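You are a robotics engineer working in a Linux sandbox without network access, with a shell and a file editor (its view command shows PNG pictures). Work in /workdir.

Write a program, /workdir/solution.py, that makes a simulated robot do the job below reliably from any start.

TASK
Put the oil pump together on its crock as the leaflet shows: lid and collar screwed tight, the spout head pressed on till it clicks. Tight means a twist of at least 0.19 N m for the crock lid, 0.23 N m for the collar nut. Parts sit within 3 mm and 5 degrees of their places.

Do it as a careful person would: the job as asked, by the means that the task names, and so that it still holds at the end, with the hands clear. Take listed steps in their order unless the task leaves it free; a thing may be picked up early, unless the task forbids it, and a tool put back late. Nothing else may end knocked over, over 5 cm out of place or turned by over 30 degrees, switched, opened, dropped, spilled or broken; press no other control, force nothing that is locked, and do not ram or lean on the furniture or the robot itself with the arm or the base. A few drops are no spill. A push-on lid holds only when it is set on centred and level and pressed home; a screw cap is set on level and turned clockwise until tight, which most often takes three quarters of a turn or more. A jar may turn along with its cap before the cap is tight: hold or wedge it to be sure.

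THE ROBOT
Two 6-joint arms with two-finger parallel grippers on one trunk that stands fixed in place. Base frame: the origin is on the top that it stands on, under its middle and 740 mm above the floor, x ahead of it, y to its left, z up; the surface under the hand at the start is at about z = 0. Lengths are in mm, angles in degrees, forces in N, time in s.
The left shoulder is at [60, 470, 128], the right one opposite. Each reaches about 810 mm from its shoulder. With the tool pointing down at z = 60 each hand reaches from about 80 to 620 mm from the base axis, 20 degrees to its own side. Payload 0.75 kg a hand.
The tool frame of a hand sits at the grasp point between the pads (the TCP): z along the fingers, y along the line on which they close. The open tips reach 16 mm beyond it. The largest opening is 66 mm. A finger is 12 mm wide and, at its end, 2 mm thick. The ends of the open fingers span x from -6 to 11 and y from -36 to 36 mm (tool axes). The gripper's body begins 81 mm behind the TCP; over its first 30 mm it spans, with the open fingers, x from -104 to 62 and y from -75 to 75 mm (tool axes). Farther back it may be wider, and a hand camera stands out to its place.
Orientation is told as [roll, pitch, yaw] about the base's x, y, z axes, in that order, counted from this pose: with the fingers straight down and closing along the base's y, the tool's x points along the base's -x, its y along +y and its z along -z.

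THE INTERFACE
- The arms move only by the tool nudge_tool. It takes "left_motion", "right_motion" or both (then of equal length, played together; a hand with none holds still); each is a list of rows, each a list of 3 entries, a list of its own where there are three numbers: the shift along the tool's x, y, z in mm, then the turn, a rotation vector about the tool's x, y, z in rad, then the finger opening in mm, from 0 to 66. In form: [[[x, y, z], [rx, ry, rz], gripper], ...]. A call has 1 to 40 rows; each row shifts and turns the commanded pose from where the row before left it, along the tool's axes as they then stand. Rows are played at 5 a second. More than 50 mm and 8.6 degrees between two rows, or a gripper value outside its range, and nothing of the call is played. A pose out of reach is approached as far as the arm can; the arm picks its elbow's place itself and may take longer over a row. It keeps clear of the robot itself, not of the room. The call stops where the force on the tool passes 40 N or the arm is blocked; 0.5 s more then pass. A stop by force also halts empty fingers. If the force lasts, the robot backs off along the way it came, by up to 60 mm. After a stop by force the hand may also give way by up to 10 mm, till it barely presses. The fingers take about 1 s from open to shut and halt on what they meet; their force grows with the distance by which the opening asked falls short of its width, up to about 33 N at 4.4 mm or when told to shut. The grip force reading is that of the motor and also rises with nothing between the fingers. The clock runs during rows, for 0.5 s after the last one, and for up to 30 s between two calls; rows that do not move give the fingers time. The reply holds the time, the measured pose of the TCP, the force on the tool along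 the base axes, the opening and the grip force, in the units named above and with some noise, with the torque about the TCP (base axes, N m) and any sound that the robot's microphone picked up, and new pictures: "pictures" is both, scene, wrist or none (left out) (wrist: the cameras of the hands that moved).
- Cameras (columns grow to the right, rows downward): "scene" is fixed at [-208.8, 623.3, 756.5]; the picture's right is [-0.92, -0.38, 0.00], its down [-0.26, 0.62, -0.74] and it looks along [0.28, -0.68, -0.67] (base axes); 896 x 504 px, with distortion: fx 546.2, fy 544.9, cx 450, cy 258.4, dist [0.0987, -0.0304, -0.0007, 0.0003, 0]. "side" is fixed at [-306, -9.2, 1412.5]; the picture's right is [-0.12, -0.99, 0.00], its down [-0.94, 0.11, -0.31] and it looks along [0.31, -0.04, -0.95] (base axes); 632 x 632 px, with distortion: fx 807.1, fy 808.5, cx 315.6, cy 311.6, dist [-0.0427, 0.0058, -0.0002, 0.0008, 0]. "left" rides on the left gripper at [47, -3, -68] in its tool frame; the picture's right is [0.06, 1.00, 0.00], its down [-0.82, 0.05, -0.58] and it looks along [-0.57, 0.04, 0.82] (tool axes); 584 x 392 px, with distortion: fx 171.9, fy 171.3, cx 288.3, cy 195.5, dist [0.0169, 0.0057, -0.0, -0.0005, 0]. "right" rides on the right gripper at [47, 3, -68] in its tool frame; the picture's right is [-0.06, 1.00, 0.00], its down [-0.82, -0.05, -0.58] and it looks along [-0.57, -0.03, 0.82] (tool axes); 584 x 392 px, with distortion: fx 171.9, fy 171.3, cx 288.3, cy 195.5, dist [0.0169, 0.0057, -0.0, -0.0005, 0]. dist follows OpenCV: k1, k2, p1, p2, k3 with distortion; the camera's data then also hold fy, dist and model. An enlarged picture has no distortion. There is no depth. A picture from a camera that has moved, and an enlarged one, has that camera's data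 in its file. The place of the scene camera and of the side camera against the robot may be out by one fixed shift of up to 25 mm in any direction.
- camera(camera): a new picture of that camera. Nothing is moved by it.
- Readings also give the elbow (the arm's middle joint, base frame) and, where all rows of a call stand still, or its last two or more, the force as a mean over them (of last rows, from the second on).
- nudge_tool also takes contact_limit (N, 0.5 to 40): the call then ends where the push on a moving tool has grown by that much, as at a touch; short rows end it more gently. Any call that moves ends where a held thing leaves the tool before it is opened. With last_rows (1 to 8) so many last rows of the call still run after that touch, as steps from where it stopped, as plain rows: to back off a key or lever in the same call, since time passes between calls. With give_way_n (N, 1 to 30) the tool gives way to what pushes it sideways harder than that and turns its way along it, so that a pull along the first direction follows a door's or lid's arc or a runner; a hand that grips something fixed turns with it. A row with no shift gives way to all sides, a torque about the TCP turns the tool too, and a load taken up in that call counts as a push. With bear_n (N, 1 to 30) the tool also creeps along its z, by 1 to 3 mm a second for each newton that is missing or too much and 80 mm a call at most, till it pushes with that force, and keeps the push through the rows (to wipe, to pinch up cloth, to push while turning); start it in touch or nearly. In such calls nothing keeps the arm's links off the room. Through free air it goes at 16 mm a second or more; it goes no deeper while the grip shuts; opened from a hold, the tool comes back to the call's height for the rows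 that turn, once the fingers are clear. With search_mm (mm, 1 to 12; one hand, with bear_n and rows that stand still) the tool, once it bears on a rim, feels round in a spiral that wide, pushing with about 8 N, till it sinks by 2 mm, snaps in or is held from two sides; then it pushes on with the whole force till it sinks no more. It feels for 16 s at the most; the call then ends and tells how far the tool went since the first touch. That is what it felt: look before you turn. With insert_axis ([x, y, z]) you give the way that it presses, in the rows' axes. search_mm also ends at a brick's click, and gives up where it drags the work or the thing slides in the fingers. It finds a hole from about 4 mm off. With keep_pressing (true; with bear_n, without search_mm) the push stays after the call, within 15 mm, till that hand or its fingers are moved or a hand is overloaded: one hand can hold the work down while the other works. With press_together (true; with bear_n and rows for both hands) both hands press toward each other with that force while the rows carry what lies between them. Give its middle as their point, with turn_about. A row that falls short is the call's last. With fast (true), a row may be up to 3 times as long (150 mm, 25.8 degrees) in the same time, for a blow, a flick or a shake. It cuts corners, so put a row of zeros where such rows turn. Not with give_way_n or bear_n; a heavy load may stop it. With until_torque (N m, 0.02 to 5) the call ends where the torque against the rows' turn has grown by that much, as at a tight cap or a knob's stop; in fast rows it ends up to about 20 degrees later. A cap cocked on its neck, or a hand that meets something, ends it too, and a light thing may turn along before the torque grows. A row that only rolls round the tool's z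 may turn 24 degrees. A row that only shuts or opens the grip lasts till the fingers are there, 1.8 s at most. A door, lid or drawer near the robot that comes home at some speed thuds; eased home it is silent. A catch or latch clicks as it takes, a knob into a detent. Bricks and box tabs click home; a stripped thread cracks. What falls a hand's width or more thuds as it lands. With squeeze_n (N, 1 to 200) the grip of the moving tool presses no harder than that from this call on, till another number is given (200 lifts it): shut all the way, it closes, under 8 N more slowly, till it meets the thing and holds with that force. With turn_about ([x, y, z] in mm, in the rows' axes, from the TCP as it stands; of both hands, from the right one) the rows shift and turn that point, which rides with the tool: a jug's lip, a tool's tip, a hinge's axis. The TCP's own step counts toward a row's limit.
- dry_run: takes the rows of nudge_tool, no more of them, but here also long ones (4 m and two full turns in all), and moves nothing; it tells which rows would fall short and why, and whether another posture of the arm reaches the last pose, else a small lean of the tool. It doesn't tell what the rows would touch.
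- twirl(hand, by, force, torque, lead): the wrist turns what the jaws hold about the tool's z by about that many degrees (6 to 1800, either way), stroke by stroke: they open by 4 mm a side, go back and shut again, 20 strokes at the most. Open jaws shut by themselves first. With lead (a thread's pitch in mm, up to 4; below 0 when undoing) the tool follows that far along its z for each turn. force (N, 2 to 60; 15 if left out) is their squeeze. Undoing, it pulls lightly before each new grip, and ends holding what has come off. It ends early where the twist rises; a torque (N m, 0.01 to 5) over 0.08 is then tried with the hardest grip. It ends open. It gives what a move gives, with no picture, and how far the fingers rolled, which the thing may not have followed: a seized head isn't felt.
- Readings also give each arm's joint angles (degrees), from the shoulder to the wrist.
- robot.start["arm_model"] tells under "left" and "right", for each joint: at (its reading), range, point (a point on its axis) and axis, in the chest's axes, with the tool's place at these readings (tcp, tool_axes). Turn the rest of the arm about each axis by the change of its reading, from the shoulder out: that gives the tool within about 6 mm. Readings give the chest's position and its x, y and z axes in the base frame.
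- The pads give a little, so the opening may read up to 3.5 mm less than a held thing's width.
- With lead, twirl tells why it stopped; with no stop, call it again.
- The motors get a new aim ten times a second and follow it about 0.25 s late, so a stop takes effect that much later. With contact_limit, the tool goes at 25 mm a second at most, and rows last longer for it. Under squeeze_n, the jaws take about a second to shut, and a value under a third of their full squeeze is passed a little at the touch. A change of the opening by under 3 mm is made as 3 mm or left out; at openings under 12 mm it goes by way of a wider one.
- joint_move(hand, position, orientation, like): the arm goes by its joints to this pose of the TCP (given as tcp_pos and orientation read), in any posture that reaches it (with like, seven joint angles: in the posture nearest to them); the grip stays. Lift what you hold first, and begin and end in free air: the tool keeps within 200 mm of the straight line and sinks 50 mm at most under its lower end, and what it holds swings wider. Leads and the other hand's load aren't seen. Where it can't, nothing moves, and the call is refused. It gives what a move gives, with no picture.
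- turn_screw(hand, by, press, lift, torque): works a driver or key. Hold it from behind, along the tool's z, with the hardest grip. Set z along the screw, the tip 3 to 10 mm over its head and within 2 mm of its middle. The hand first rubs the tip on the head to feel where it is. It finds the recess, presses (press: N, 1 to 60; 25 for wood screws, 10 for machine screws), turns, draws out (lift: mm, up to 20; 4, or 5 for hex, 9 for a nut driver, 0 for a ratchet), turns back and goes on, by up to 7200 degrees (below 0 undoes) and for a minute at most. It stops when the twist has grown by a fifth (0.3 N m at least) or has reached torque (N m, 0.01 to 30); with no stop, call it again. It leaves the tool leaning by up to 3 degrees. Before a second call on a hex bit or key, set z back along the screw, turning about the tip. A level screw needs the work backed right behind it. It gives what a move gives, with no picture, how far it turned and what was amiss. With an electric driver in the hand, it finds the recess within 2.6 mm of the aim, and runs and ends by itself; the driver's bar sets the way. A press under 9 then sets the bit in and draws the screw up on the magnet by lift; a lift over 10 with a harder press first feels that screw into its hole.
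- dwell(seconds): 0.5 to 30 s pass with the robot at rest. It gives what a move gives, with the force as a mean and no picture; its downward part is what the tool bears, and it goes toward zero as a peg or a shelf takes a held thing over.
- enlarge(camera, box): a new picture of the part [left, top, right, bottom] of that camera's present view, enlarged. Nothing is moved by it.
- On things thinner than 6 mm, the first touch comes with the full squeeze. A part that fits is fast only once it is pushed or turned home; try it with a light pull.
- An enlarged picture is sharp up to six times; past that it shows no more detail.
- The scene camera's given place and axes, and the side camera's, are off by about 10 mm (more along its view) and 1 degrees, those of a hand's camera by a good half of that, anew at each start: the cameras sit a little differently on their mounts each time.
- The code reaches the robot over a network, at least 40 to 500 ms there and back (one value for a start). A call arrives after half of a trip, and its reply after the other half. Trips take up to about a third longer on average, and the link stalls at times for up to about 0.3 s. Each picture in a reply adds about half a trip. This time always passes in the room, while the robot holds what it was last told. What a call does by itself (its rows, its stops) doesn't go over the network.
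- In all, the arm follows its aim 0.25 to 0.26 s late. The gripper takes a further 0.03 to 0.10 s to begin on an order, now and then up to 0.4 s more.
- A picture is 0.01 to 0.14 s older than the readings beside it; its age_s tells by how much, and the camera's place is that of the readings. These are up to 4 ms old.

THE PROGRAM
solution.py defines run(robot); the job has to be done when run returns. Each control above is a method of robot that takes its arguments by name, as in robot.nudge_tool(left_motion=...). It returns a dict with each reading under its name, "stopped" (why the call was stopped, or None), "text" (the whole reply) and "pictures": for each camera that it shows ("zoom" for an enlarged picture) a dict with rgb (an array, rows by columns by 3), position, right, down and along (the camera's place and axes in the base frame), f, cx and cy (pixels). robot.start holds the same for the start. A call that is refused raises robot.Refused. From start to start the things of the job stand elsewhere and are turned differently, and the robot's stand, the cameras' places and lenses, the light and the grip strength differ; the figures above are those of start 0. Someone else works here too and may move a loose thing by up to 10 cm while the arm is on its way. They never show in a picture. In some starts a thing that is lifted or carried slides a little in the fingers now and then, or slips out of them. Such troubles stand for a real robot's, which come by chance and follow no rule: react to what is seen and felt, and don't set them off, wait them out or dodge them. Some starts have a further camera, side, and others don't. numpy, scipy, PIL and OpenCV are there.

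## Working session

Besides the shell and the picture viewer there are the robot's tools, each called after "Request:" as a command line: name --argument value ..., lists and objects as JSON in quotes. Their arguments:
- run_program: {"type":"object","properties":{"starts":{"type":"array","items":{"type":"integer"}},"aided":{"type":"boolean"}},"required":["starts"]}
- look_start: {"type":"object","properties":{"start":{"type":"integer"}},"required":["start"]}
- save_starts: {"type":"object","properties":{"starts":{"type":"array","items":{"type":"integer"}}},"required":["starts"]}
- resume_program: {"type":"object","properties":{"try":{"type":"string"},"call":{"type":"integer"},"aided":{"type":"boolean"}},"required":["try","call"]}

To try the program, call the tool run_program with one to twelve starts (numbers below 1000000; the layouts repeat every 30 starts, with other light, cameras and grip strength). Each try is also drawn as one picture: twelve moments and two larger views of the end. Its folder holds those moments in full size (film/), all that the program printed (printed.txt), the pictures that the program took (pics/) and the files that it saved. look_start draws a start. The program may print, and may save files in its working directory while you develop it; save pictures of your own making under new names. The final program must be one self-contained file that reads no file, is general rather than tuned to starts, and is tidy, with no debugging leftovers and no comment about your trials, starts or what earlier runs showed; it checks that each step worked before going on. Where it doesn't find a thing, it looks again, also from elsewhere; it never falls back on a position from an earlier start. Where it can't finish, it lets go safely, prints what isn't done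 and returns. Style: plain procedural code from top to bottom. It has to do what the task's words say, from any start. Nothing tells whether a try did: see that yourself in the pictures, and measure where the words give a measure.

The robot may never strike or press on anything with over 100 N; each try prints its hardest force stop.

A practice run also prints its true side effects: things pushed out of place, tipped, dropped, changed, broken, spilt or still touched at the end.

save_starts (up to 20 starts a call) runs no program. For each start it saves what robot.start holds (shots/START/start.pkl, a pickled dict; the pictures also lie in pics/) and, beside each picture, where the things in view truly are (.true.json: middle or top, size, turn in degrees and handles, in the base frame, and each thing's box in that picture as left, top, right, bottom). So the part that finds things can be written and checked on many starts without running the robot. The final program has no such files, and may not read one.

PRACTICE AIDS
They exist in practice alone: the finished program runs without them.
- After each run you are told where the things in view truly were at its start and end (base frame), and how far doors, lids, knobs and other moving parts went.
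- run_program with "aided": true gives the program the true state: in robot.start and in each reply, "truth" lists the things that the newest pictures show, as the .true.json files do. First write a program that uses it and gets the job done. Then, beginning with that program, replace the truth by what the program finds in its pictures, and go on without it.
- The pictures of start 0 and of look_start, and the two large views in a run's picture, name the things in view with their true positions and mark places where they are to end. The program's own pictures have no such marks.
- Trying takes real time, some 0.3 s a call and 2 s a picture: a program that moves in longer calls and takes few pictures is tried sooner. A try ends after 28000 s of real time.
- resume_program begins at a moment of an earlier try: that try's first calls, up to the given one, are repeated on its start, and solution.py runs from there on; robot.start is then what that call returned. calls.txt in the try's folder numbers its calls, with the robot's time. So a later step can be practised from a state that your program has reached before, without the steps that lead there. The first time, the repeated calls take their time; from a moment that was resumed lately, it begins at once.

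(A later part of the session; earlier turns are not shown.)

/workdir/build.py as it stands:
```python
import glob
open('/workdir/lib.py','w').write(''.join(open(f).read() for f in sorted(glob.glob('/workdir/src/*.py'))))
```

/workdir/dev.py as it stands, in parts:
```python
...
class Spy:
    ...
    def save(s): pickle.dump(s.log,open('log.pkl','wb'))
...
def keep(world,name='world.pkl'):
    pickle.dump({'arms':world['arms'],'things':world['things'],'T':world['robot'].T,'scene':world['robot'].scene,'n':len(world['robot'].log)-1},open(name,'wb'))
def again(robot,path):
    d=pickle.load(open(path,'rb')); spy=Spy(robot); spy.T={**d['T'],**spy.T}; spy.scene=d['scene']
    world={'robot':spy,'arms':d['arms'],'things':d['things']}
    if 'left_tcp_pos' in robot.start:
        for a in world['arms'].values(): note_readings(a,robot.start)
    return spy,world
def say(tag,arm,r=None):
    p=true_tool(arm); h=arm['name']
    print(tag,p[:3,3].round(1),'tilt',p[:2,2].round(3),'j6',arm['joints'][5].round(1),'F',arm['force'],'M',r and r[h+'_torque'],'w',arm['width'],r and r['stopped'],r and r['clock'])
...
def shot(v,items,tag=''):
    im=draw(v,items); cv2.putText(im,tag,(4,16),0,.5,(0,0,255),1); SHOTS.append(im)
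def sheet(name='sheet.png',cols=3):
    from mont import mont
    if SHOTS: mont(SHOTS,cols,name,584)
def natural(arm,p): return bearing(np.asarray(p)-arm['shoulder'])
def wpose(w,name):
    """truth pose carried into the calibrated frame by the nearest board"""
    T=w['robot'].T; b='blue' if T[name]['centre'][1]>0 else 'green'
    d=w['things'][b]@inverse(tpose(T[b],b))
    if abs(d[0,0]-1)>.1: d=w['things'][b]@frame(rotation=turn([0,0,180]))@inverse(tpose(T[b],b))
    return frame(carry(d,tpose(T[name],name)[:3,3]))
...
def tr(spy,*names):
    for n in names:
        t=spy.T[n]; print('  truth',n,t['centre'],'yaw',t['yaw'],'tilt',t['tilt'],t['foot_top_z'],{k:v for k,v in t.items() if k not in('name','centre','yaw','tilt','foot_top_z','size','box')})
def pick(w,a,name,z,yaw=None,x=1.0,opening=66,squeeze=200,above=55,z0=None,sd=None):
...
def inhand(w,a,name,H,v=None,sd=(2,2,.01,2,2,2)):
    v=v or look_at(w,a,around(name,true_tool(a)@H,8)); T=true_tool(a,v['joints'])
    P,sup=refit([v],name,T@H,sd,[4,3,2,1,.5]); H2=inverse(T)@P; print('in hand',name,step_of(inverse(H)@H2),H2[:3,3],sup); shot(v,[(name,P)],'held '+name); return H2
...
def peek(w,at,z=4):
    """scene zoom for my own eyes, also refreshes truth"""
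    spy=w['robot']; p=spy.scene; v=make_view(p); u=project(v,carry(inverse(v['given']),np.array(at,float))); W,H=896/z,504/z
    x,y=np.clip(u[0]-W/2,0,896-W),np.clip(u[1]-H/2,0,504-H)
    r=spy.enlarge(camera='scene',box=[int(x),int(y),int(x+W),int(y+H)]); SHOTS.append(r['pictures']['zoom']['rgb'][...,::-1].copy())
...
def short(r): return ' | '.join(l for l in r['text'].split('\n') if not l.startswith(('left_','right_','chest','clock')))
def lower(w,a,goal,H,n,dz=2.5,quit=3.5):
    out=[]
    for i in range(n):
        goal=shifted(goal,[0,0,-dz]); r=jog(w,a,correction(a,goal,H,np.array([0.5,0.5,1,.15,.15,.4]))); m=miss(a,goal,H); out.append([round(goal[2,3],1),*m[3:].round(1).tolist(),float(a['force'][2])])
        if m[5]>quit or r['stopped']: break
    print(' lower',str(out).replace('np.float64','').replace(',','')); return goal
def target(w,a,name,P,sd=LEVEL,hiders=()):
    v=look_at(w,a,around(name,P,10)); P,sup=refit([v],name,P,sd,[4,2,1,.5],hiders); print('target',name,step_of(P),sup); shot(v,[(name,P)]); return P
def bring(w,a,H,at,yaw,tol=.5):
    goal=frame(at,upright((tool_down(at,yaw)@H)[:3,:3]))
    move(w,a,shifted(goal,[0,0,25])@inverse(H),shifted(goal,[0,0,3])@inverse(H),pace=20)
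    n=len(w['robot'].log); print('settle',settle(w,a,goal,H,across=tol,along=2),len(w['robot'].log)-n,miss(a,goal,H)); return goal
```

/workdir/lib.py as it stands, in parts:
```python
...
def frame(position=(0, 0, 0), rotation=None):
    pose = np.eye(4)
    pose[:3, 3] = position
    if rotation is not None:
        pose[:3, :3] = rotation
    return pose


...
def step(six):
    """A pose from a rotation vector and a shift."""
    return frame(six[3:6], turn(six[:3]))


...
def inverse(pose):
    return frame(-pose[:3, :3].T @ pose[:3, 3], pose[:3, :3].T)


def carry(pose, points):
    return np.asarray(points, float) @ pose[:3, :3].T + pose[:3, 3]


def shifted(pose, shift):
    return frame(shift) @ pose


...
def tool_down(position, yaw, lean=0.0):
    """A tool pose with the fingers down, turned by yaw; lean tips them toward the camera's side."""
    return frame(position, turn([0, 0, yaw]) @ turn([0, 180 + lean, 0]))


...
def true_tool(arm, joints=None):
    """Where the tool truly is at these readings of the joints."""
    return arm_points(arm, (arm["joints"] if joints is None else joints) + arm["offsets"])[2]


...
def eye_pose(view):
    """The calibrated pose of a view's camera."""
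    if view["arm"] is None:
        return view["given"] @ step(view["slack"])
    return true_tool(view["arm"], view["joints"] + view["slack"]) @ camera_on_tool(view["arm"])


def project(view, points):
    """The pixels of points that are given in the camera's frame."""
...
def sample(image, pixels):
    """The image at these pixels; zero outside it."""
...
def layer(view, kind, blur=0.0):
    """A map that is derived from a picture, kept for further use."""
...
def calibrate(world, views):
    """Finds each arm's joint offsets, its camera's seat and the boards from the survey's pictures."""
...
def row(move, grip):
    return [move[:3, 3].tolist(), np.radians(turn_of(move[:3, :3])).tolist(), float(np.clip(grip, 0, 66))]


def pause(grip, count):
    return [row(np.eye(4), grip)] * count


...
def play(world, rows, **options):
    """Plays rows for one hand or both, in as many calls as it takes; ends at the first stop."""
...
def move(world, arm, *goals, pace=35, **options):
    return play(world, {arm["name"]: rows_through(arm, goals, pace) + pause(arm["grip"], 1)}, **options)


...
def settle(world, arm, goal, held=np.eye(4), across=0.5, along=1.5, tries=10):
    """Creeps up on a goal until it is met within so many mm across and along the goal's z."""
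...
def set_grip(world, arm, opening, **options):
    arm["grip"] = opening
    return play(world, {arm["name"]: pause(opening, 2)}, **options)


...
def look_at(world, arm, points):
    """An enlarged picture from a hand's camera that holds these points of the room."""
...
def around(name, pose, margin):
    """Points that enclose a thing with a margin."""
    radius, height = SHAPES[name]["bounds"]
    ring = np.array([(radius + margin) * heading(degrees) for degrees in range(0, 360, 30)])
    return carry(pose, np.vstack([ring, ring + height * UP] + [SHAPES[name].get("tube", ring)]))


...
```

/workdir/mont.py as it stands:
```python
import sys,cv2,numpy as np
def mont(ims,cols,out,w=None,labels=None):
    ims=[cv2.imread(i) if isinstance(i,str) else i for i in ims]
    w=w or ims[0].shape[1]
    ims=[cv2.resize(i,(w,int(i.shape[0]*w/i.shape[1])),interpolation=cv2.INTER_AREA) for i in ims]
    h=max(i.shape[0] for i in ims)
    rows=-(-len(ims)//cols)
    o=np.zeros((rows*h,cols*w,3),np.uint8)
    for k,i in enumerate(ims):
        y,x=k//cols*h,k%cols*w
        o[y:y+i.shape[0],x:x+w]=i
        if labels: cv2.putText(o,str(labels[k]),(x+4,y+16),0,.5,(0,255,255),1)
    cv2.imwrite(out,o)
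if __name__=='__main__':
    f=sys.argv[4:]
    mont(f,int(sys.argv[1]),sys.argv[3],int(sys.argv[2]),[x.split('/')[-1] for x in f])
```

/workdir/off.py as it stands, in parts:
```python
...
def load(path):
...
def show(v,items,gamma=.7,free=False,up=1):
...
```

View /workdir/runs/015_start1/sheet.png

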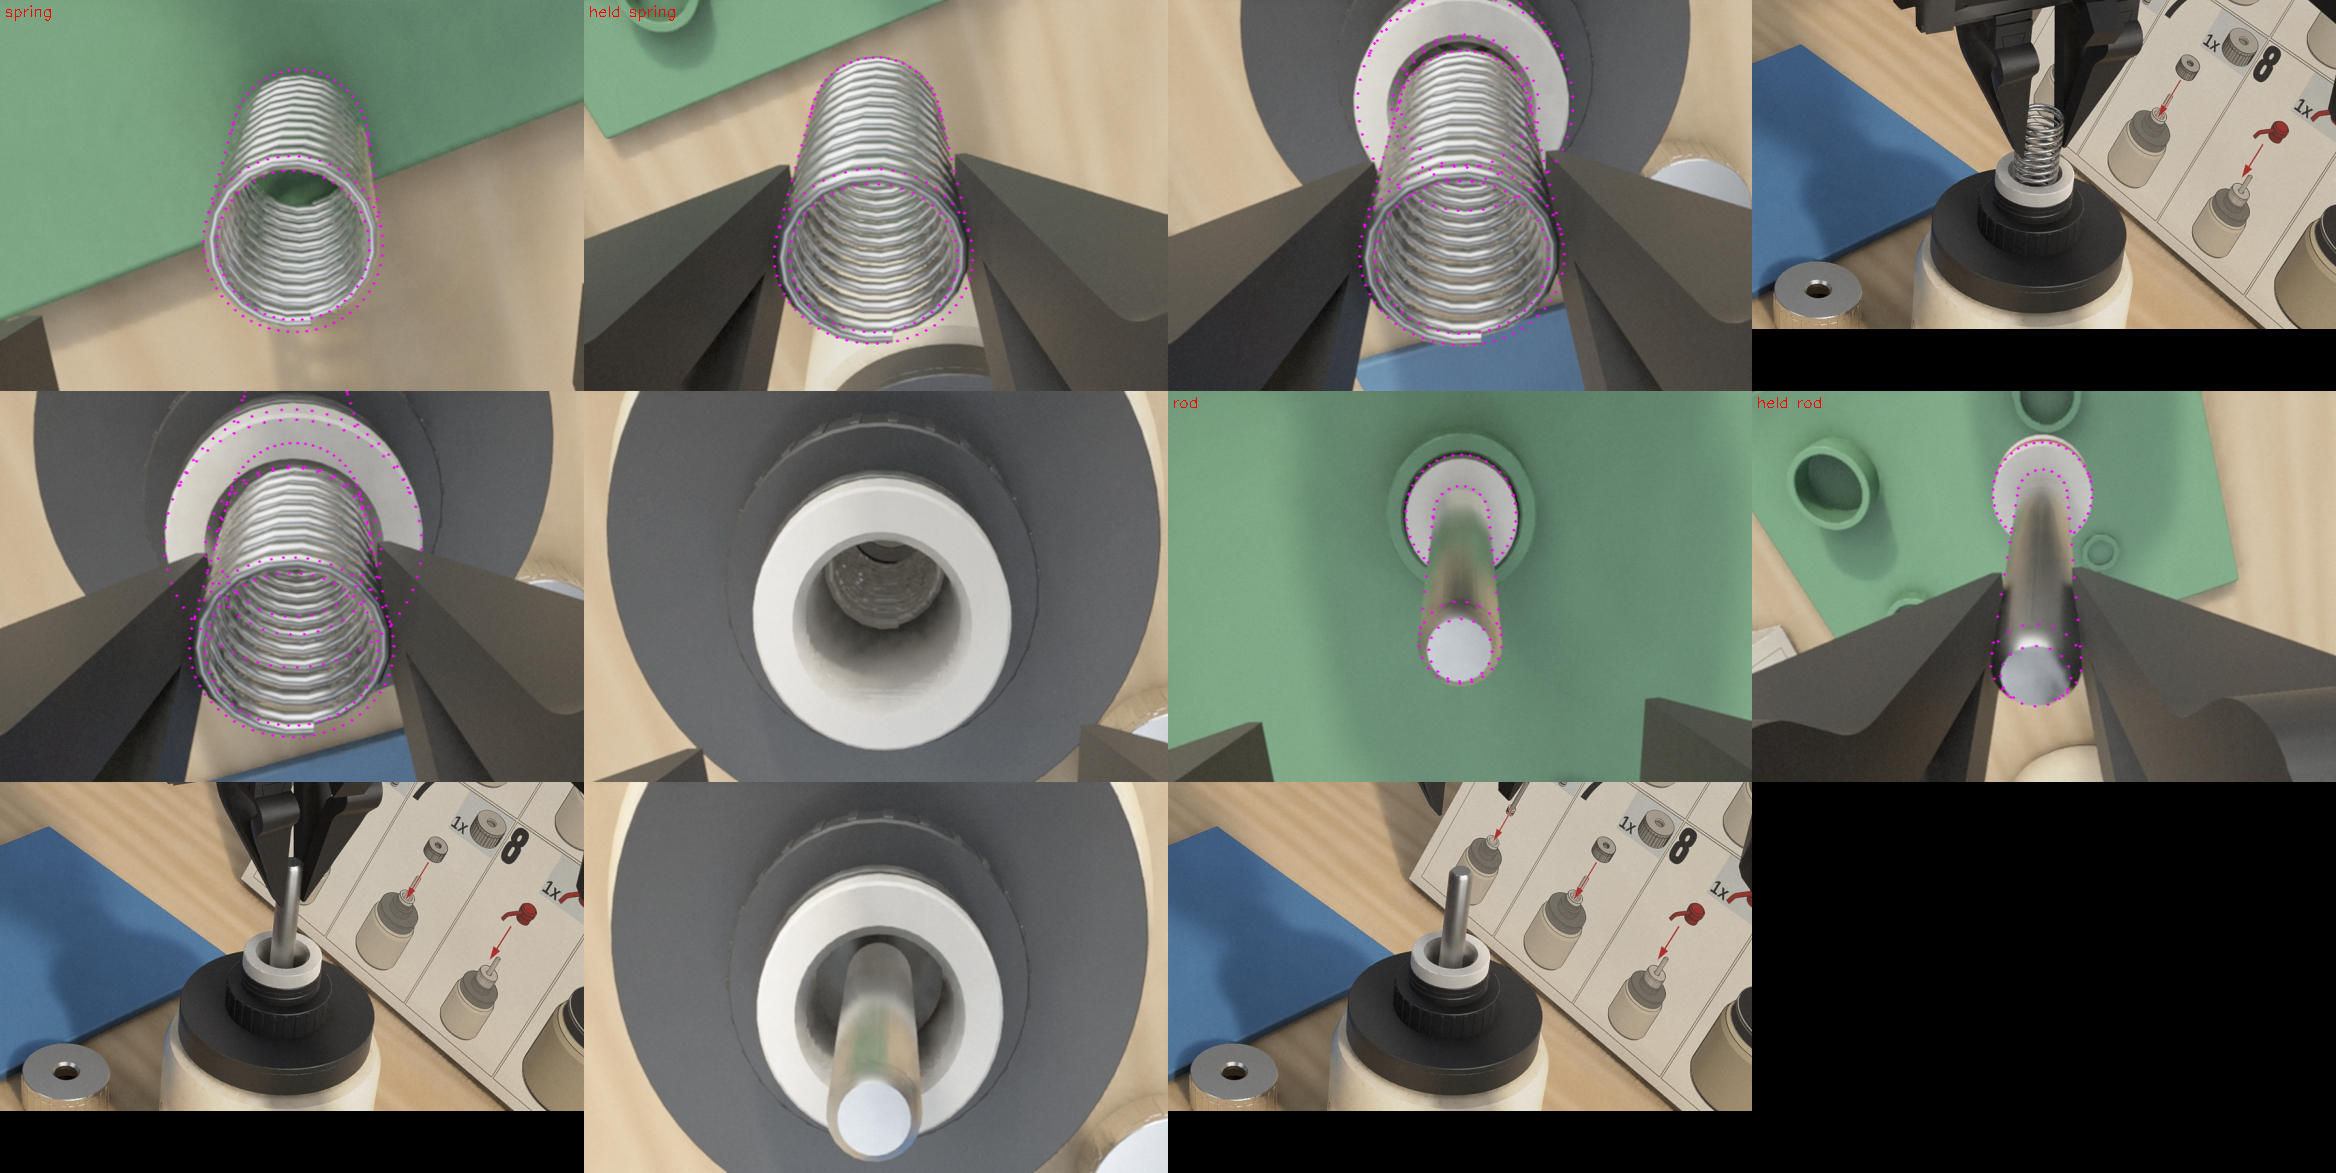

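```bash
cd /workdir; ls runs/012_start1 runs/013_start1; for r in 011 012 013; do echo == $r; cat runs/${r}_start1/solution.py 2>/dev/null; done; tail -5 runs/015_start1/calls.txt
```

```text
runs/012_start1:
calls.txt
film
film.png
log.pkl
pics
printed.txt
sheet.png
solution.py
world.pkl
world2.pkl

runs/013_start1:
calls.txt
film
film.png
log.pkl
pics
printed.txt
sheet.png
solution.py
world.pkl
world2.pkl
== 011
import sys; sys.path.insert(0,'/workdir')
from dev import *
def run(robot):
    spy,w=begin(robot); L,R=w['arms']['left'],w['arms']['right']
    try:
        C=wpose(w,'crock'); c=C[:3,3]; park(w,R)
        yaw=natural(L,c)
        move(w,L,tool_down(c+[0,0,260],yaw)); move(w,L,tool_down(c+[0,0,200],yaw))
        v=look_at(w,L,around('crock',C,15)); C,sup=refit([v],'crock',C,LEVEL,[8,5,3,2,1,.5]); print('crock by left',C[:3,3],sup); shot(v,[('crock',C)])
        w['things']['crock']=C
        move(w,L,tool_down(c+[0,0,260],yaw))
        H=pick(w,L,'lid',36.5)
        move(w,L,shifted(true_tool(L),[0,0,130]))
        H=inhand(w,L,'lid',H)
        goal=frame(C[:3,3]+[0,0,114],upright((tool_down(c,yaw+120)@H)[:3,:3]))
        move(w,L,shifted(goal,[0,0,40])@inverse(H),shifted(goal,[0,0,5])@inverse(H))
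        n=len(spy.log); print(settle(w,L,goal,H),len(spy.log)-n,miss(L,goal,H))
        L['H']=H; keep(w); print('KEPT',len(spy.log)-1)
        for i in range(8):
            goal=shifted(goal,[0,0,-2.5]); r=jog(w,L,correction(L,goal,H,np.array([0.5,0.5,1,.15,.15,.4]))); print(goal[2,3].round(1),miss(L,goal,H),L['force'])
            if miss(L,goal,H)[5]>3.5: break
        peek(w,c+[0,0,115]); tr(spy,'lid','crock')
        for i in range(8):
            r=play(w,{'left':[row(step([0,0,10,0,0,0]),0)]*3},bear_n=6,until_torque=.3); say('turn',L,r); print(miss(L,goal,H),short(r))
            if r['stopped']: break
        peek(w,c+[0,0,115]); tr(spy,'lid','crock')
        r=act(w,'twirl',hand='left',by=500,force=25,torque=.28,lead=3); print(short(r)); say('twirled',L,r)
        peek(w,c+[0,0,115]); tr(spy,'lid','crock')
        L['grip']=66; set_grip(w,L,66); move(w,L,shifted(true_tool(L),[0,0,60])); keep(w,'world2.pkl'); print('KEPT',len(spy.log)-1)
    finally: spy.save(); sheet()
== 012
import sys; sys.path.insert(0,'/workdir')
from dev import *
def run(robot):
    spy,w=again(robot,'/workdir/runs/011_start1/world2.pkl'); L,R=w['arms']['left'],w['arms']['right']
    try:
        C=w['things']['crock']; c=C[:3,3]; yaw=natural(L,c)
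        move(w,L,tool_down(c+[0,0,200],yaw+150))
        P=frame(c+[0,0,99]); v=look_at(w,L,around('lid',P,10)); P,sup=refit([v],'lid',P,[1,1,.01,3,3,3],[4,2,1,.5]); print(step_of(P),sup); shot(v,[('lid',P)])
        G=tool_down(P[:3,3]+[0,0,37],yaw+150); move(w,L,shifted(G,[0,0,8]),pace=15); print(settle(w,L,G,across=.7,along=1))
        set_grip(w,L,0); r=set_grip(w,L,0); say('grip',L,r); keep(w); print('KEPT',len(spy.log)-1)
        for i in range(5):
            r=play(w,{'left':[row(step([0,0,3,0,0,0]),0)]*20},bear_n=5,until_torque=.1); say('turn',L,r); print(short(r))
            if r['stopped']: break
        peek(w,c+[0,0,115]); tr(spy,'lid','crock')
        for i in range(16):
            r=play(w,{'left':[row(step([0,0,1.5,0,0,0]),0)]+pause(0,2)}); say('step',L,r)
            if r['left_torque'][2]>.6: break
        peek(w,c+[0,0,115]); tr(spy,'lid','crock')
        set_grip(w,L,66); move(w,L,shifted(true_tool(L),[0,0,60])); keep(w,'world2.pkl'); print('KEPT',len(spy.log)-1)
    finally: spy.save(); sheet()
== 013
import sys; sys.path.insert(0,'/workdir')
from dev import *
def run(robot):
    spy,w=again(robot,'/workdir/runs/012_start1/world2.pkl'); L,R=w['arms']['left'],w['arms']['right']
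    try:
        C=w['things']['crock']; c=C[:3,3]; yaw=natural(L,c)
        move(w,L,tool_down(c+[0,0,200],yaw+150))
        P=frame(c+[0,0,96]); v=look_at(w,L,around('lid',P,10)); P,sup=refit([v],'lid',P,[1,1,.01,3,3,3],[4,2,1,.5]); print(step_of(P),sup); shot(v,[('lid',P)])
        G=tool_down(P[:3,3]+[0,0,37],yaw+150); move(w,L,shifted(G,[0,0,8]),pace=15); print(settle(w,L,G,across=.7,along=1))
        set_grip(w,L,0); r=set_grip(w,L,0); say('grip',L,r); keep(w); print('KEPT',len(spy.log)-1)
        for i in range(5):
            r=play(w,{'left':[row(step([0,0,3,0,0,0]),0)]*20},bear_n=5,until_torque=.1); say('turn',L,r); print(short(r))
            if r['stopped']: break
        peek(w,c+[0,0,115]); tr(spy,'lid','crock')
        for i in range(10):
            r=play(w,{'left':[row(step([0,0,1.5,0,0,0]),0)]+pause(0,2)}); say('step',L,r)
            if r['left_torque'][2]>.6: break
        peek(w,c+[0,0,115]); tr(spy,'lid','crock')
        set_grip(w,L,66); move(w,L,shifted(true_tool(L),[0,0,60])); keep(w,'world2.pkl'); print('KEPT',len(spy.log)-1)
    finally: spy.save(); sheet()
247 345.4 s nudge_tool
248 346.6 s nudge_tool
249 346.6 s enlarge
250 346.8 s enlarge
251 349.2 s nudge_tool
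```

```bash
cd /workdir; cat > solution.py <<'E'
import sys; sys.path.insert(0,'/workdir')
from dev import *
def run(robot):
    spy,w=again(robot,'/workdir/runs/015_start1/w4.pkl'); L,R=w['arms']['left'],w['arms']['right']
    try:
        c=w['things']['crock'][:3,3]; yaw=natural(L,c)
        move(w,L,tool_down(c+[0,0,270],yaw),tool_down(c+[0,0,225],yaw))
        Rd=target(w,L,'rod',frame(c+[0,0,104]),[2,2,.01,3,3,.5],[('barrel',frame(c+[0,0,28]))])
        B=target(w,L,'barrel',frame(c+[0,0,28]),[.01,.01,.01,3,3,1],[('lid',frame(c+[0,0,94])),('rod',Rd)])
        top=carry(Rd,[0,0,95]); print('top',top); c=np.r_[B[:2,3],0]
        move(w,L,tool_down(c+[0,0,260],yaw))
        H=pick(w,L,'collar',19,x=2,squeeze=200,yaw=natural(L,wpose(w,'collar')[:3,3])+60)
        move(w,L,shifted(true_tool(L),[0,0,220])); H=inhand(w,L,'collar',H)
        goal=bring(w,L,H,top+[0,0,-10],yaw+150); L['H']=H
        v=look_at(w,L,around('collar',true_tool(L)@H,8)); shot(v,[('collar',true_tool(L)@H),('rod',Rd)])
        keep(w,'w5.pkl'); print('KEPT',len(spy.log)-1)
        goal=lower(w,L,goal,H,8); peek(w,c+[0,0,170]); tr(spy,'rod','collar')
        goal[:2,3]=c[:2]
        goal=lower(w,L,goal,H,3,5); goal=lower(w,L,goal,H,10); peek(w,c+[0,0,170]); tr(spy,'rod','collar')
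        keep(w,'w6.pkl'); print('KEPT',len(spy.log)-1)
        for i in range(5):
            r=play(w,{'left':[row(step([0,0,10,0,0,0]),0)]*6},bear_n=5,until_torque=.1); say('turn',L,r); print(short(r))
            if r['stopped']: break
        peek(w,c+[0,0,170]); tr(spy,'collar','lid','crock')
        keep(w,'w7.pkl'); print('KEPT',len(spy.log)-1)
    finally: spy.save(); sheet(cols=4)
E
```

```text
(no output)
```

Request:
resume_program --try "015_start1" --call 251 --aided true

```text
start 1: the program ran to its end; ended at 407 s after 50 calls; force stops 0; side effects: pump collar is still touched; picture: runs/016_start1/film.png
truly, at the start (base frame, mm): pump barrel middle [170.0, -296.0, 68.0], turned -62.0 degrees; valve ball middle [283.0, -202.0, 17.0], turned 152.0 degrees; pump spring middle [157.0, -171.0, 34.0], turned 83.0 degrees; piston rod middle [117.0, -290.0, 56.0], turned -90.0 degrees; crock lid middle [227.0, 220.0, 31.0], turned -90.0 degrees; collar nut middle [131.0, 85.0, 11.0], turned -100.0 degrees; spout head middle [6.0, 307.0, 17.0], turned -67.0 degrees; oil pump leaflet middle [435.0, -29.0, 133.0], turned -97.0 degrees; stoneware crock middle [187.0, -20.0, 54.0], turned -90.0 degrees; blue drying board middle [167.0, 220.0, 4.0], turned -90.0 degrees; green drying board middle [167.0, -250.0, 15.0], turned -90.0 degrees
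truly, at the end (base frame, mm): pump barrel middle [187.0, -22.0, 88.0], turned -46.0 degrees; pump spring middle [188.0, -22.0, 78.0], turned 84.0 degrees; piston rod middle [187.0, -22.0, 152.0], turned -90.0 degrees; crock lid middle [188.0, -21.0, 117.0], turned 16.0 degrees; collar nut middle [188.0, -21.0, 147.0], turned 59.0 degrees; spout head middle [8.0, 309.0, 17.0], turned -63.0 degrees; stoneware crock middle [188.0, -21.0, 54.0], turned -91.0 degrees; oil pump leaflet middle [435.0, -29.0, 133.0], turned -97.0 degrees; green drying board middle [167.0, -250.0, 15.0], turned -90.0 degrees; blue drying board middle [167.0, 223.0, 4.0], turned -91.0 degrees; napkin middle [362.0, -571.0, 16.0], its own corners [[402.0, -603.0, 1.0], [350.0, -662.0, 16.0], [258.0, -541.0, 1.0], [460.0, -445.0, 1.0]], 34% lying open
6 -26.5   29.12] 0.7980000095106895
top [184.94 -26.36 201.46]
seen collar [132.27  81.28   0.29] 0.8259462221639713
settled True 6 [ 0.1   0.1   0.35  0.52  0.37 -0.43]
gripped [133.2  84.1  18.2] tilt [-0.    0.01] j6 56.5 F [ 1.7 -5.   4.5] M [-0.08, 0.05, -0.01] w 49.0 None 366.1
32.6
lifted [131.5  88.7  44.5] tilt [-0.01  0.04] j6 56.3 F [-0.9  0.1 -8.2] M [-0.31, -0.15, -0.04] w 49.0 None 367.5
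in hand collar [ 0.08  0.48 -0.    0.73  3.25  0.15] [ 0.17  0.21 17.79] 0.7719289579960766
settle True 3 [-0.05 -0.53  0.12 -0.11 -0.6  -0.43]
KEPT 22
 lower [[(189.0) 0.4 0.2 1.5 7.8] [(186.5) 0.2 0.1 -2.4 3.5] [(184.0) 0.9 0.8 1.5 7.7] [(181.5) -0.1 -0.0 2.6 -7.5] [(179.0) 0.2 -0.0 2.2 6.6] [(176.5) -0.1 -0.1 -2.4 5.9] [(174.0) 0.0 0.0 0.2 5.8] [(171.5) -0.7 0.1 1.2 5.7]]
  truth rod [187.0, -22.0, 152.0] yaw -90.0 tilt 0 [104.0, 199.0] {}
  truth collar [188.0, -22.0, 183.0] yaw -5.0 tilt 1 [171.0, 195.0] {}
 lower [[(166.5) 0.3 0.2 -1.1 4.7] [(161.5) -1.0 -0.2 -0.8 5.5] [(156.5) 0.9 0.3 -0.8 4.7]]
 lower [[(154.0) 0.4 0.4 -0.3 4.0] [(151.5) -0.5 -0.2 1.1 4.9] [(149.0) 0.1 -0.0 -0.6 1.1] [(146.5) -0.6 -0.3 0.9 4.7] [(144.0) 0.6 0.0 -2.1 3.6] [(141.5) 0.7 0.2 -0.8 3.8] [(139.0) 0.6 0.2 0.6 2.4] [(136.5) 0.5 0.1 3.1 11.3] [(134.0) 0.5 0.1 5.6 14.0]]
  truth rod [187.0, -22.0, 152.0] yaw -90.0 tilt 0 [104.0, 199.0] {}
  truth collar [188.0, -21.0, 150.0] yaw -4.0 tilt 0 [139.0, 161.0] {}
KEPT 44
turn [185.7 -25.9 156.3] tilt [-0.01 -0.01] j6 87.2 F [ 2.5 -5.3 16.9] M [0.56, 0.38, 0.09] w 48.6 None 399.4
left joints allow a turn about the tool's z of: [260.0, -80.0]
turn [185.8 -25.9 155.7] tilt [-0.01 -0.01] j6 27.3 F [ 0.6 -2.2 15.3] M [0.48, 0.02, 0.1] w 48.6 None 401.2
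left joints allow a turn about the tool's z of: [200.0, -140.0]
turn [185.7 -26.3 155. ] tilt [-0.01 -0.01] j6 -32.8 F [-0.7  5.6  7.8] M [0.11, 0.31, 0.08] w 48.6 None 403.0
left joints allow a turn about the tool's z of: [140.0, -200.0]
turn [185.6 -26.  154. ] tilt [-0.01 -0.02] j6 -92.7 F [-1.6  4.  11.4] M [0.31, 0.23, 0.05] w 48.6 None 404.8
left joints allow a turn about the tool's z of: [80.0, -260.0]
turn [185.7 -25.9 153.3] tilt [-0.01 -0.01] j6 -152.8 F [ 0.4  0.6 14.1] M [0.38, 0.2, 0.07] w 48.6 None 406.5
left joints allow a turn about the tool's z of: [20.0, -320.0]
  truth collar [188.0, -21.0, 147.0] yaw 59.0 tilt 0 [136.0, 159.0] {}
  truth lid [188.0, -21.0, 117.0] yaw 16.0 tilt 0 [94.0, 140.0] {}
  truth crock [188.0, -21.0, 54.0] yaw -91.0 tilt 0 [0.0, 108.0] {}
KEPT 50
```

```bash
cd /workdir; cat > solution.py <<'E'
import sys; sys.path.insert(0,'/workdir')
from dev import *
def run(robot):
    spy,w=again(robot,'/workdir/runs/016_start1/w7.pkl'); L,R=w['arms']['left'],w['arms']['right']
    try:
        P=true_tool(L)@L['H']; c=np.r_[P[:2,3],0]; yaw=natural(L,c); done=False
        for k in range(4):
            P=true_tool(L)@L['H']; P=frame(np.r_[c[:2],P[2,3]]); print('collar z',P[2,3])
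            set_grip(w,L,66); G=tool_down(P[:3,3]+[0,0,22],yaw+160)
            move(w,L,shifted(true_tool(L),[0,0,22])); move(w,L,shifted(G,[0,0,22]))
            P=target(w,L,'collar',P,[.5,.5,.01,2,2,2]); G=tool_down(P[:3,3]+[0,0,22],yaw+160)@frame([-1,0,0])
            move(w,L,shifted(G,[0,0,4]),pace=15); print(settle(w,L,G,across=.7,along=1))
            set_grip(w,L,0); r=set_grip(w,L,0); say('grip',L,r); L['H']=inverse(true_tool(L))@P
            for i in range(4):
                r=play(w,{'left':[row(step([0,0,8,0,0,0]),0)]*10},bear_n=4,until_torque=.1); say('turn',L,r)
                if r['stopped']: done=True; print(short(r)); break
            peek(w,c+[0,0,170]); tr(spy,'collar','lid','crock')
            if done: break
        keep(w,'w8.pkl'); print('KEPT',len(spy.log)-1)
        for i in range(14):
            r=play(w,{'left':[row(step([0,0,1.5,0,0,0]),0)]+pause(0,2)}); say('step',L,r)
            if r['left_torque'][2]>.42: break
        peek(w,c+[0,0,170]); tr(spy,'collar','lid','crock','rod')
        set_grip(w,L,66); move(w,L,shifted(true_tool(L),[0,0,80])); keep(w,'w9.pkl'); print('KEPT',len(spy.log)-1)
    finally: spy.save(); sheet(cols=4)
E
```

```text
(no output)
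```

Request:
resume_program --try "016_start1" --call 301 --aided true

```text
start 1: the program ran to its end; ended at 478 s after 42 calls; force stops 0; side effects: none; picture: runs/017_start1/film.png
truly, at the start (base frame, mm): pump barrel middle [170.0, -296.0, 68.0], turned -62.0 degrees; valve ball middle [283.0, -202.0, 17.0], turned 152.0 degrees; pump spring middle [157.0, -171.0, 34.0], turned 83.0 degrees; piston rod middle [117.0, -290.0, 56.0], turned -90.0 degrees; crock lid middle [227.0, 220.0, 31.0], turned -90.0 degrees; collar nut middle [131.0, 85.0, 11.0], turned -100.0 degrees; spout head middle [6.0, 307.0, 17.0], turned -67.0 degrees; oil pump leaflet middle [435.0, -29.0, 133.0], turned -97.0 degrees; stoneware crock middle [187.0, -20.0, 54.0], turned -90.0 degrees; blue drying board middle [167.0, 220.0, 4.0], turned -90.0 degrees; green drying board middle [167.0, -250.0, 15.0], turned -90.0 degrees
truly, at the end (base frame, mm): pump barrel middle [191.0, -22.0, 88.0], turned -56.0 degrees; piston rod middle [191.0, -23.0, 152.0], turned -100.0 degrees; crock lid middle [191.0, -22.0, 117.0], turned 6.0 degrees; collar nut middle [191.0, -22.0, 142.0], turned 158.0 degrees; spout head middle [8.0, 309.0, 17.0], turned -63.0 degrees; stoneware crock middle [191.0, -22.0, 54.0], turned -95.0 degrees; green drying board middle [167.0, -250.0, 15.0], turned -90.0 degrees; oil pump leaflet middle [435.0, -29.0, 133.0], turned -97.0 degrees; blue drying board middle [167.0, 223.0, 4.0], turned -91.0 degrees; napkin middle [362.0, -571.0, 16.0], its own corners [[402.0, -603.0, 1.0], [350.0, -662.0, 16.0], [258.0, -541.0, 1.0], [460.0, -445.0, 1.0]], 34% lying open
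[ 1.6 -9.5 10.8] M [0.11, 0.08, 0.03] w 49.0 None 435.0
  truth collar [188.0, -21.0, 145.0] yaw 106.0 tilt 0 [133.0, 156.0] {}
  truth lid [188.0, -21.0, 117.0] yaw 16.0 tilt 0 [94.0, 140.0] {}
  truth crock [188.0, -21.0, 54.0] yaw -91.0 tilt 0 [0.0, 108.0] {}
collar z 131.58638297038038
target collar [ -3.62  -1.21   0.   185.44 -28.15 136.41] 0.5860891824777176
True
grip [185.2 -27.7 160.2] tilt [ 0. -0.] j6 157.0 F [ 1.2 -5.8  0.4] M [0.19, 0.19, 0.03] w 49.4 None 455.3
turn [183.  -26.4 158.8] tilt [-0.   -0.02] j6 77.9 F [-1.8  2.4  4.3] M [-0.16, 0.09, 0.04] w 49.1 None 459.1
turn [188.3 -25.3 157.7] tilt [ 0.01 -0.03] j6 -2.4 F [ 1.2 -4.3 11.5] M [0.31, 0.32, 0.06] w 49.0 None 461.7
turn [190.  -25.9 156. ] tilt [ 0.01 -0.03] j6 -82.4 F [ 2.3 -5.9  9.9] M [0.68, 0.35, 0.08] w 48.8 None 464.4
turn [190.1 -26.9 155.2] tilt [ 0.01 -0.04] j6 -140.2 F [-0.6 -2.2  2. ] M [0.04, -0.33, -0.19] w 48.6 stopped in row 9 (left hand): the torque grew by the amount asked; the commanded pose is now the measured one 466.8
left joints allow a turn about the tool's z of: [30.0, -310.0] | stopped in row 9 (left hand): the torque grew by the amount asked; the commanded pose is now the measured one
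  truth collar [191.0, -22.0, 142.0] yaw 164.0 tilt 0 [131.0, 154.0] {}
  truth lid [191.0, -22.0, 117.0] yaw 6.0 tilt 0 [94.0, 140.0] {}
  truth crock [191.0, -22.0, 54.0] yaw -95.0 tilt 0 [0.0, 108.0] {}
KEPT 32
step [190.1 -26.9 155.2] tilt [ 0.01 -0.04] j6 -140.0 F [-0.9  2.3 -0.1] M [0.24, -0.21, 0.13] w 48.6 None 468.1
step [190.1 -26.9 155.2] tilt [ 0.01 -0.04] j6 -140.7 F [ 2.1 -9.1  4.5] M [0.69, -0.05, 0.21] w 48.6 None 469.2
step [190.1 -26.9 155.1] tilt [ 0.01 -0.04] j6 -141.9 F [  2.  -10.2   4.5] M [0.66, -0.05, 0.24] w 48.6 None 470.4
step [190.  -26.9 155.2] tilt [ 0.01 -0.04] j6 -143.0 F [  2.4 -11.1   5.3] M [0.62, 0.0, 0.34] w 48.6 None 471.6
step [190.  -26.9 155.2] tilt [ 0.01 -0.04] j6 -144.0 F [  2.4 -11.    5.7] M [0.65, -0.04, 0.36] w 48.6 None 472.8
step [190.  -26.9 155.2] tilt [ 0.01 -0.04] j6 -145.1 F [-1.2  0.1  0.6] M [0.02, 0.09, 0.42] w 48.6 None 474.0
step [190.  -27.  155.1] tilt [ 0.01 -0.04] j6 -146.1 F [-2.4  7.8  0.8] M [-0.28, 0.0, 0.47] w 48.6 None 475.1
  truth collar [191.0, -22.0, 142.0] yaw 158.0 tilt 0 [131.0, 153.0] {}
  truth lid [191.0, -22.0, 117.0] yaw 6.0 tilt 0 [94.0, 140.0] {}
  truth crock [191.0, -22.0, 54.0] yaw -95.0 tilt 0 [0.0, 108.0] {}
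  truth rod [191.0, -23.0, 152.0] yaw -100.0 tilt 0 [104.0, 199.0] {}
KEPT 42
```

View /workdir/runs/016_start1/sheet.png

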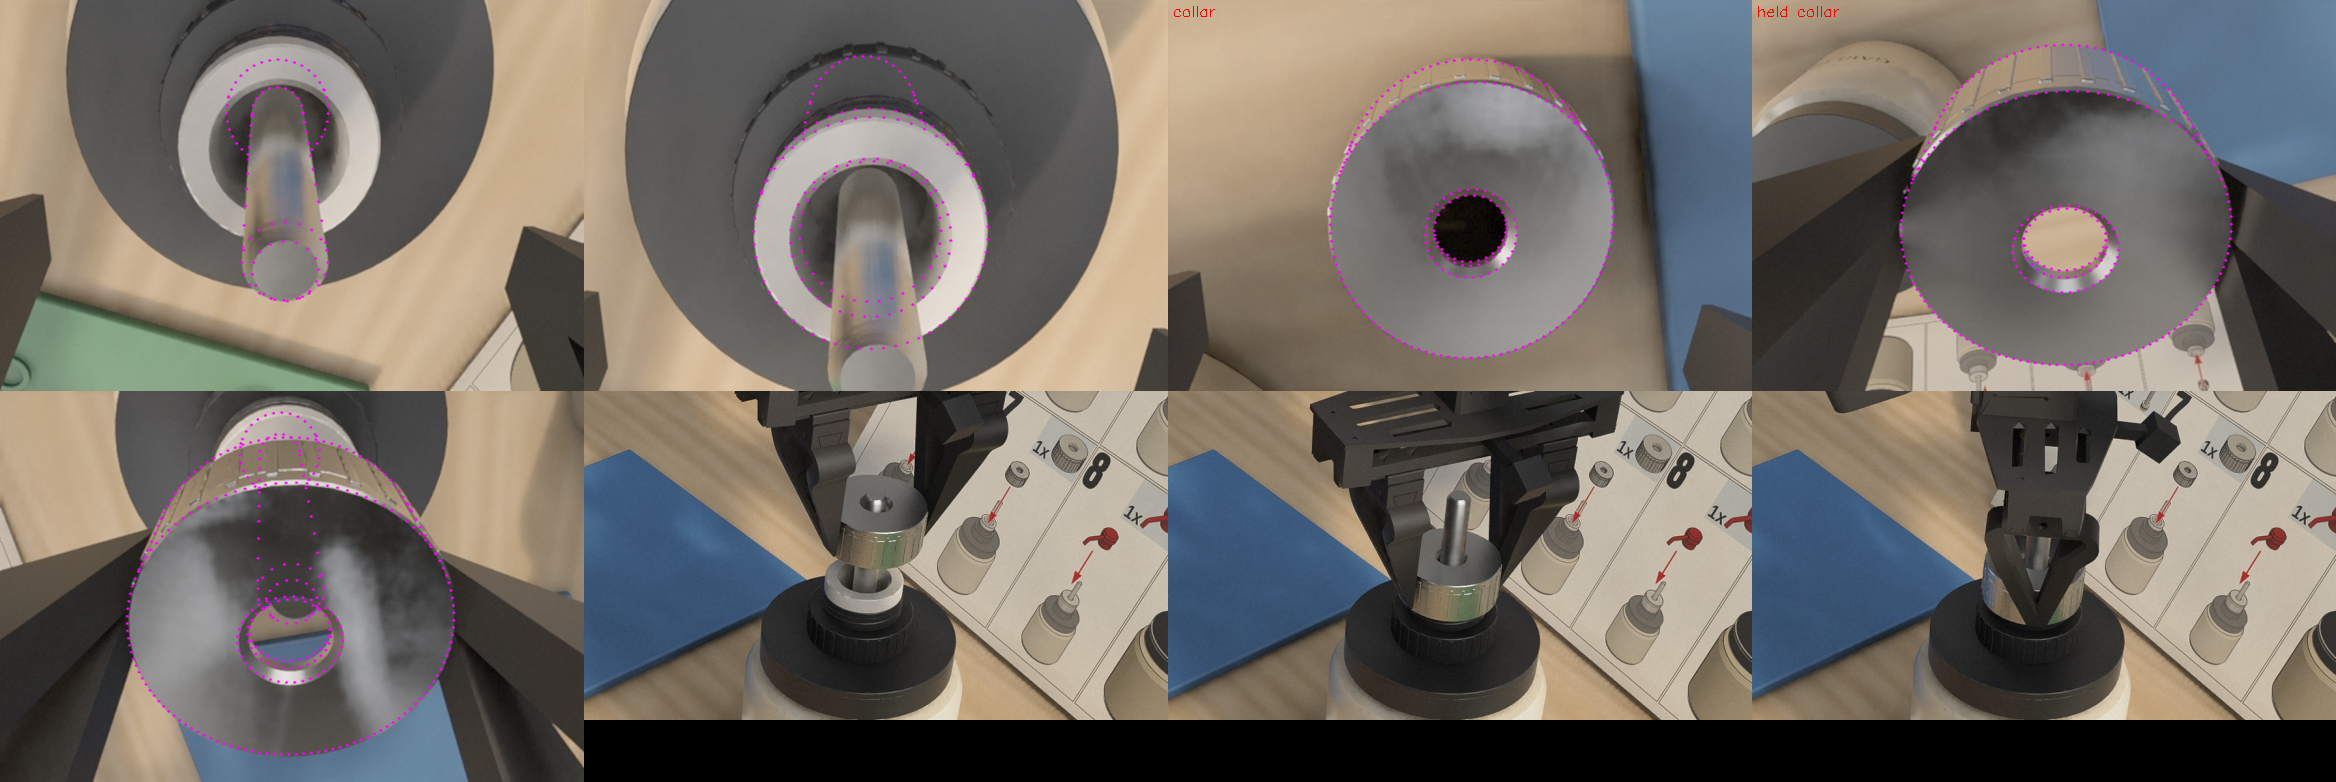

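```bash
cd /workdir; cat > t.py <<'E'
from off import *
ims=[];ALL=[]
for s in (1,6,15,17):
    st,arms,views,T=load(f'runs/005_start{s}/log.pkl')
    w={'arms':arms,'things':{}}; calibrate(w,views[:14])
    print(s,T['spout'])
    for v in views[14:]:
        if v['tag']=='spout': ims.append(show(v,[])); ALL.append((s,v,T['spout']))
    for v in views: v['maps']={}
    pickle.dump((w,views,T),open(f'v/c{s}.pkl','wb'))
mont(ims,4,'v/a.png',584)
E
python t.py; ls -la v/c*.pkl
```

```text
1 {'name': 'spout head', 'centre': [6.0, 307.0, 17.0], 'size': [44.0, 104.0, 33.0], 'yaw': -67.0, 'tilt': 22, 'foot_top_z': [-15.0, 48.0]}
6 {'name': 'spout head', 'centre': [228.0, 364.0, 17.0], 'size': [44.0, 104.0, 33.0], 'yaw': 72.0, 'tilt': 0, 'foot_top_z': [0.0, 33.0]}
15 {'name': 'spout head', 'centre': [2.0, 305.0, 15.0], 'size': [44.0, 104.0, 33.0], 'yaw': -131.0, 'tilt': 79, 'foot_top_z': [-19.0, 49.0]}
17 {'name': 'spout head', 'centre': [224.0, 298.0, 25.0], 'size': [44.0, 104.0, 33.0], 'yaw': -161.0, 'tilt': 0, 'foot_top_z': [8.0, 41.0]}
-rw-r--r-- 1 agent agent 104149407 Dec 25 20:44 v/c1.pkl
-rw-r--r-- 1 agent agent 104149407 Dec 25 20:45 v/c15.pkl
-rw-r--r-- 1 agent agent 104149407 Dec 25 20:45 v/c17.pkl
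-rw-r--r-- 1 agent agent 104149407 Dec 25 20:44 v/c6.pkl
```

View /workdir/v/a.png

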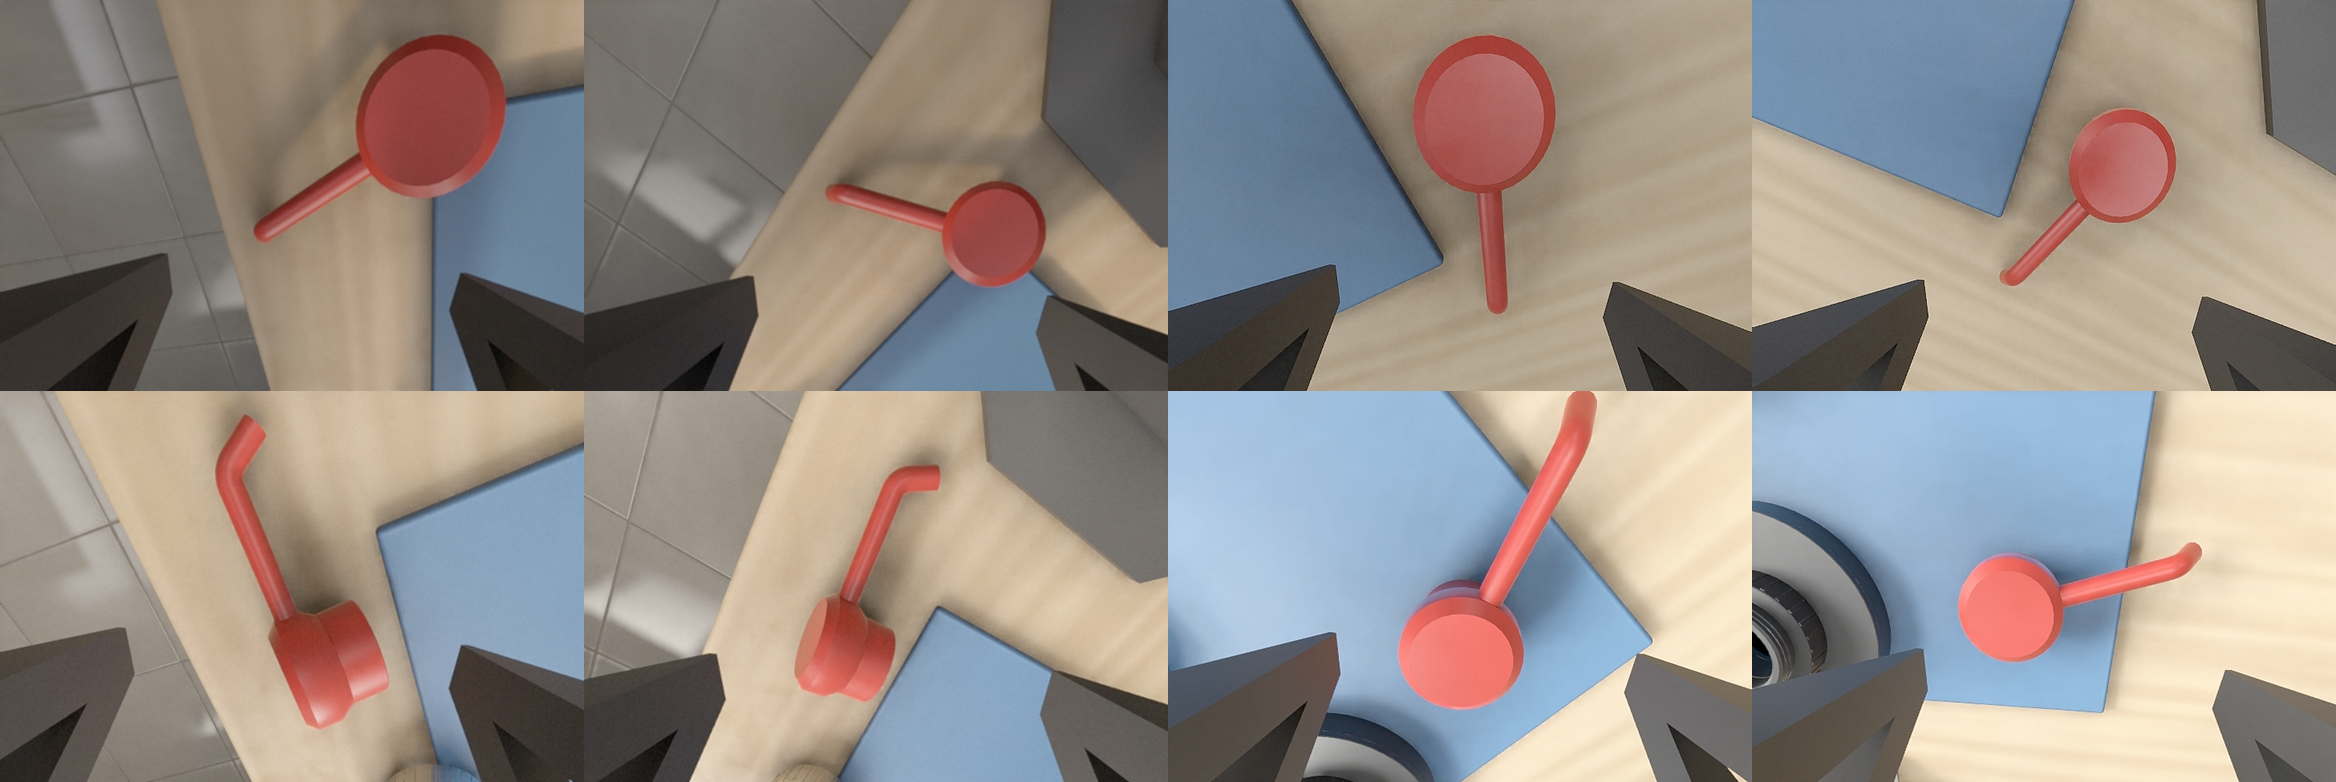

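```bash
cd /workdir; cat > t.py <<'E'
from off import *
w,views,T=pickle.load(open('v/c17.pkl','rb'))
mont([show(v,[],gamma=1) for v in views[0:14:2]+views[1:14:2]],4,'v/a.png',480)
xs,ys=np.arange(-150,500,2.),np.arange(-600,600,2.)
grid=np.stack(np.broadcast_arrays(xs[None],ys[:,None],15.),-1); cnt=0
for v in views[:14]:
    l=carry(inverse(eye_pose(v)),grid); cnt=cnt+sample(layer(v,'free'),project(v,l))*(l[...,2]>20)
for y in range(0,len(ys),25): print(int(ys[y]),' '.join('%2d'%round(c) for c in cnt[y,::25]))
print(xs[::25]); print(w['arms']['left']['links'],w['arms']['left']['shoulder'])
E
python t.py
```

```text
-600  0  0  0  0  0  0  0  0  1  2  2  2  2
-550  0  0  0  0  0  0  1  1  2  2  2  2  2
-500  0  0  0  0  0  1  1  2  3  4  3  2  2
-450  0  0  0  1  2  3  3  4  5  5  4  3  2
-400  1  1  2  2  2  4  4  5  5  5  5  5  3
-350  0  0  2  3  3  4  6  5  5  6  6  5  4
-300  0  0  2  4  4  6  7  7  6  6  6  5  4
-250  0  2  3  4  4  6  7  7  7  4  5  6  5
-200  1  2  3  3  3  6  7  7  7  7  6  5  4
-150  0  1  3  3  3  5  7  7  6  8  4  4  4
-100  0  1  3  3  3  4  7  7  6  8  4  2  3
-50  0  0  1  3  2  2  8  8  7  7  4  1  0
0  0  0  1  2  3  2  6  7  8  6  4  1  0
50  0  2  2  1  2  5  6  7  7  5  5  3  3
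100  1  3  3  3  2  5  7  7  7  5  4  4  5
150  1  3  3  3  3  6  7  7  7  6  5  5  5
200  2  3  3  3  4  6  7  7  7  6  4  5  5
250  1  2  3  3  4  6  7  7  6  5  5  4  4
300  0  1  2  4  4  6  7  6  6  6  6  5  5
350  0  0  2  2  3  4  6  5  5  5  5  4  2
400  0  1  1  2  2  3  3  4  5  4  4  3  2
450  0  0  0  0  0  1  1  2  3  4  2  2  1
500  0  0  0  0  0  0  0  1  1  2  2  2  1
550  0  0  0  0  0  0  0  0  1  1  1  1  2
[-150. -100.  -50.    0.   50.  100.  150.  200.  250.  300.  350.  400.  450.]
[305.9  299.99 199.82] [ 59.9 469.8 128.1]
```

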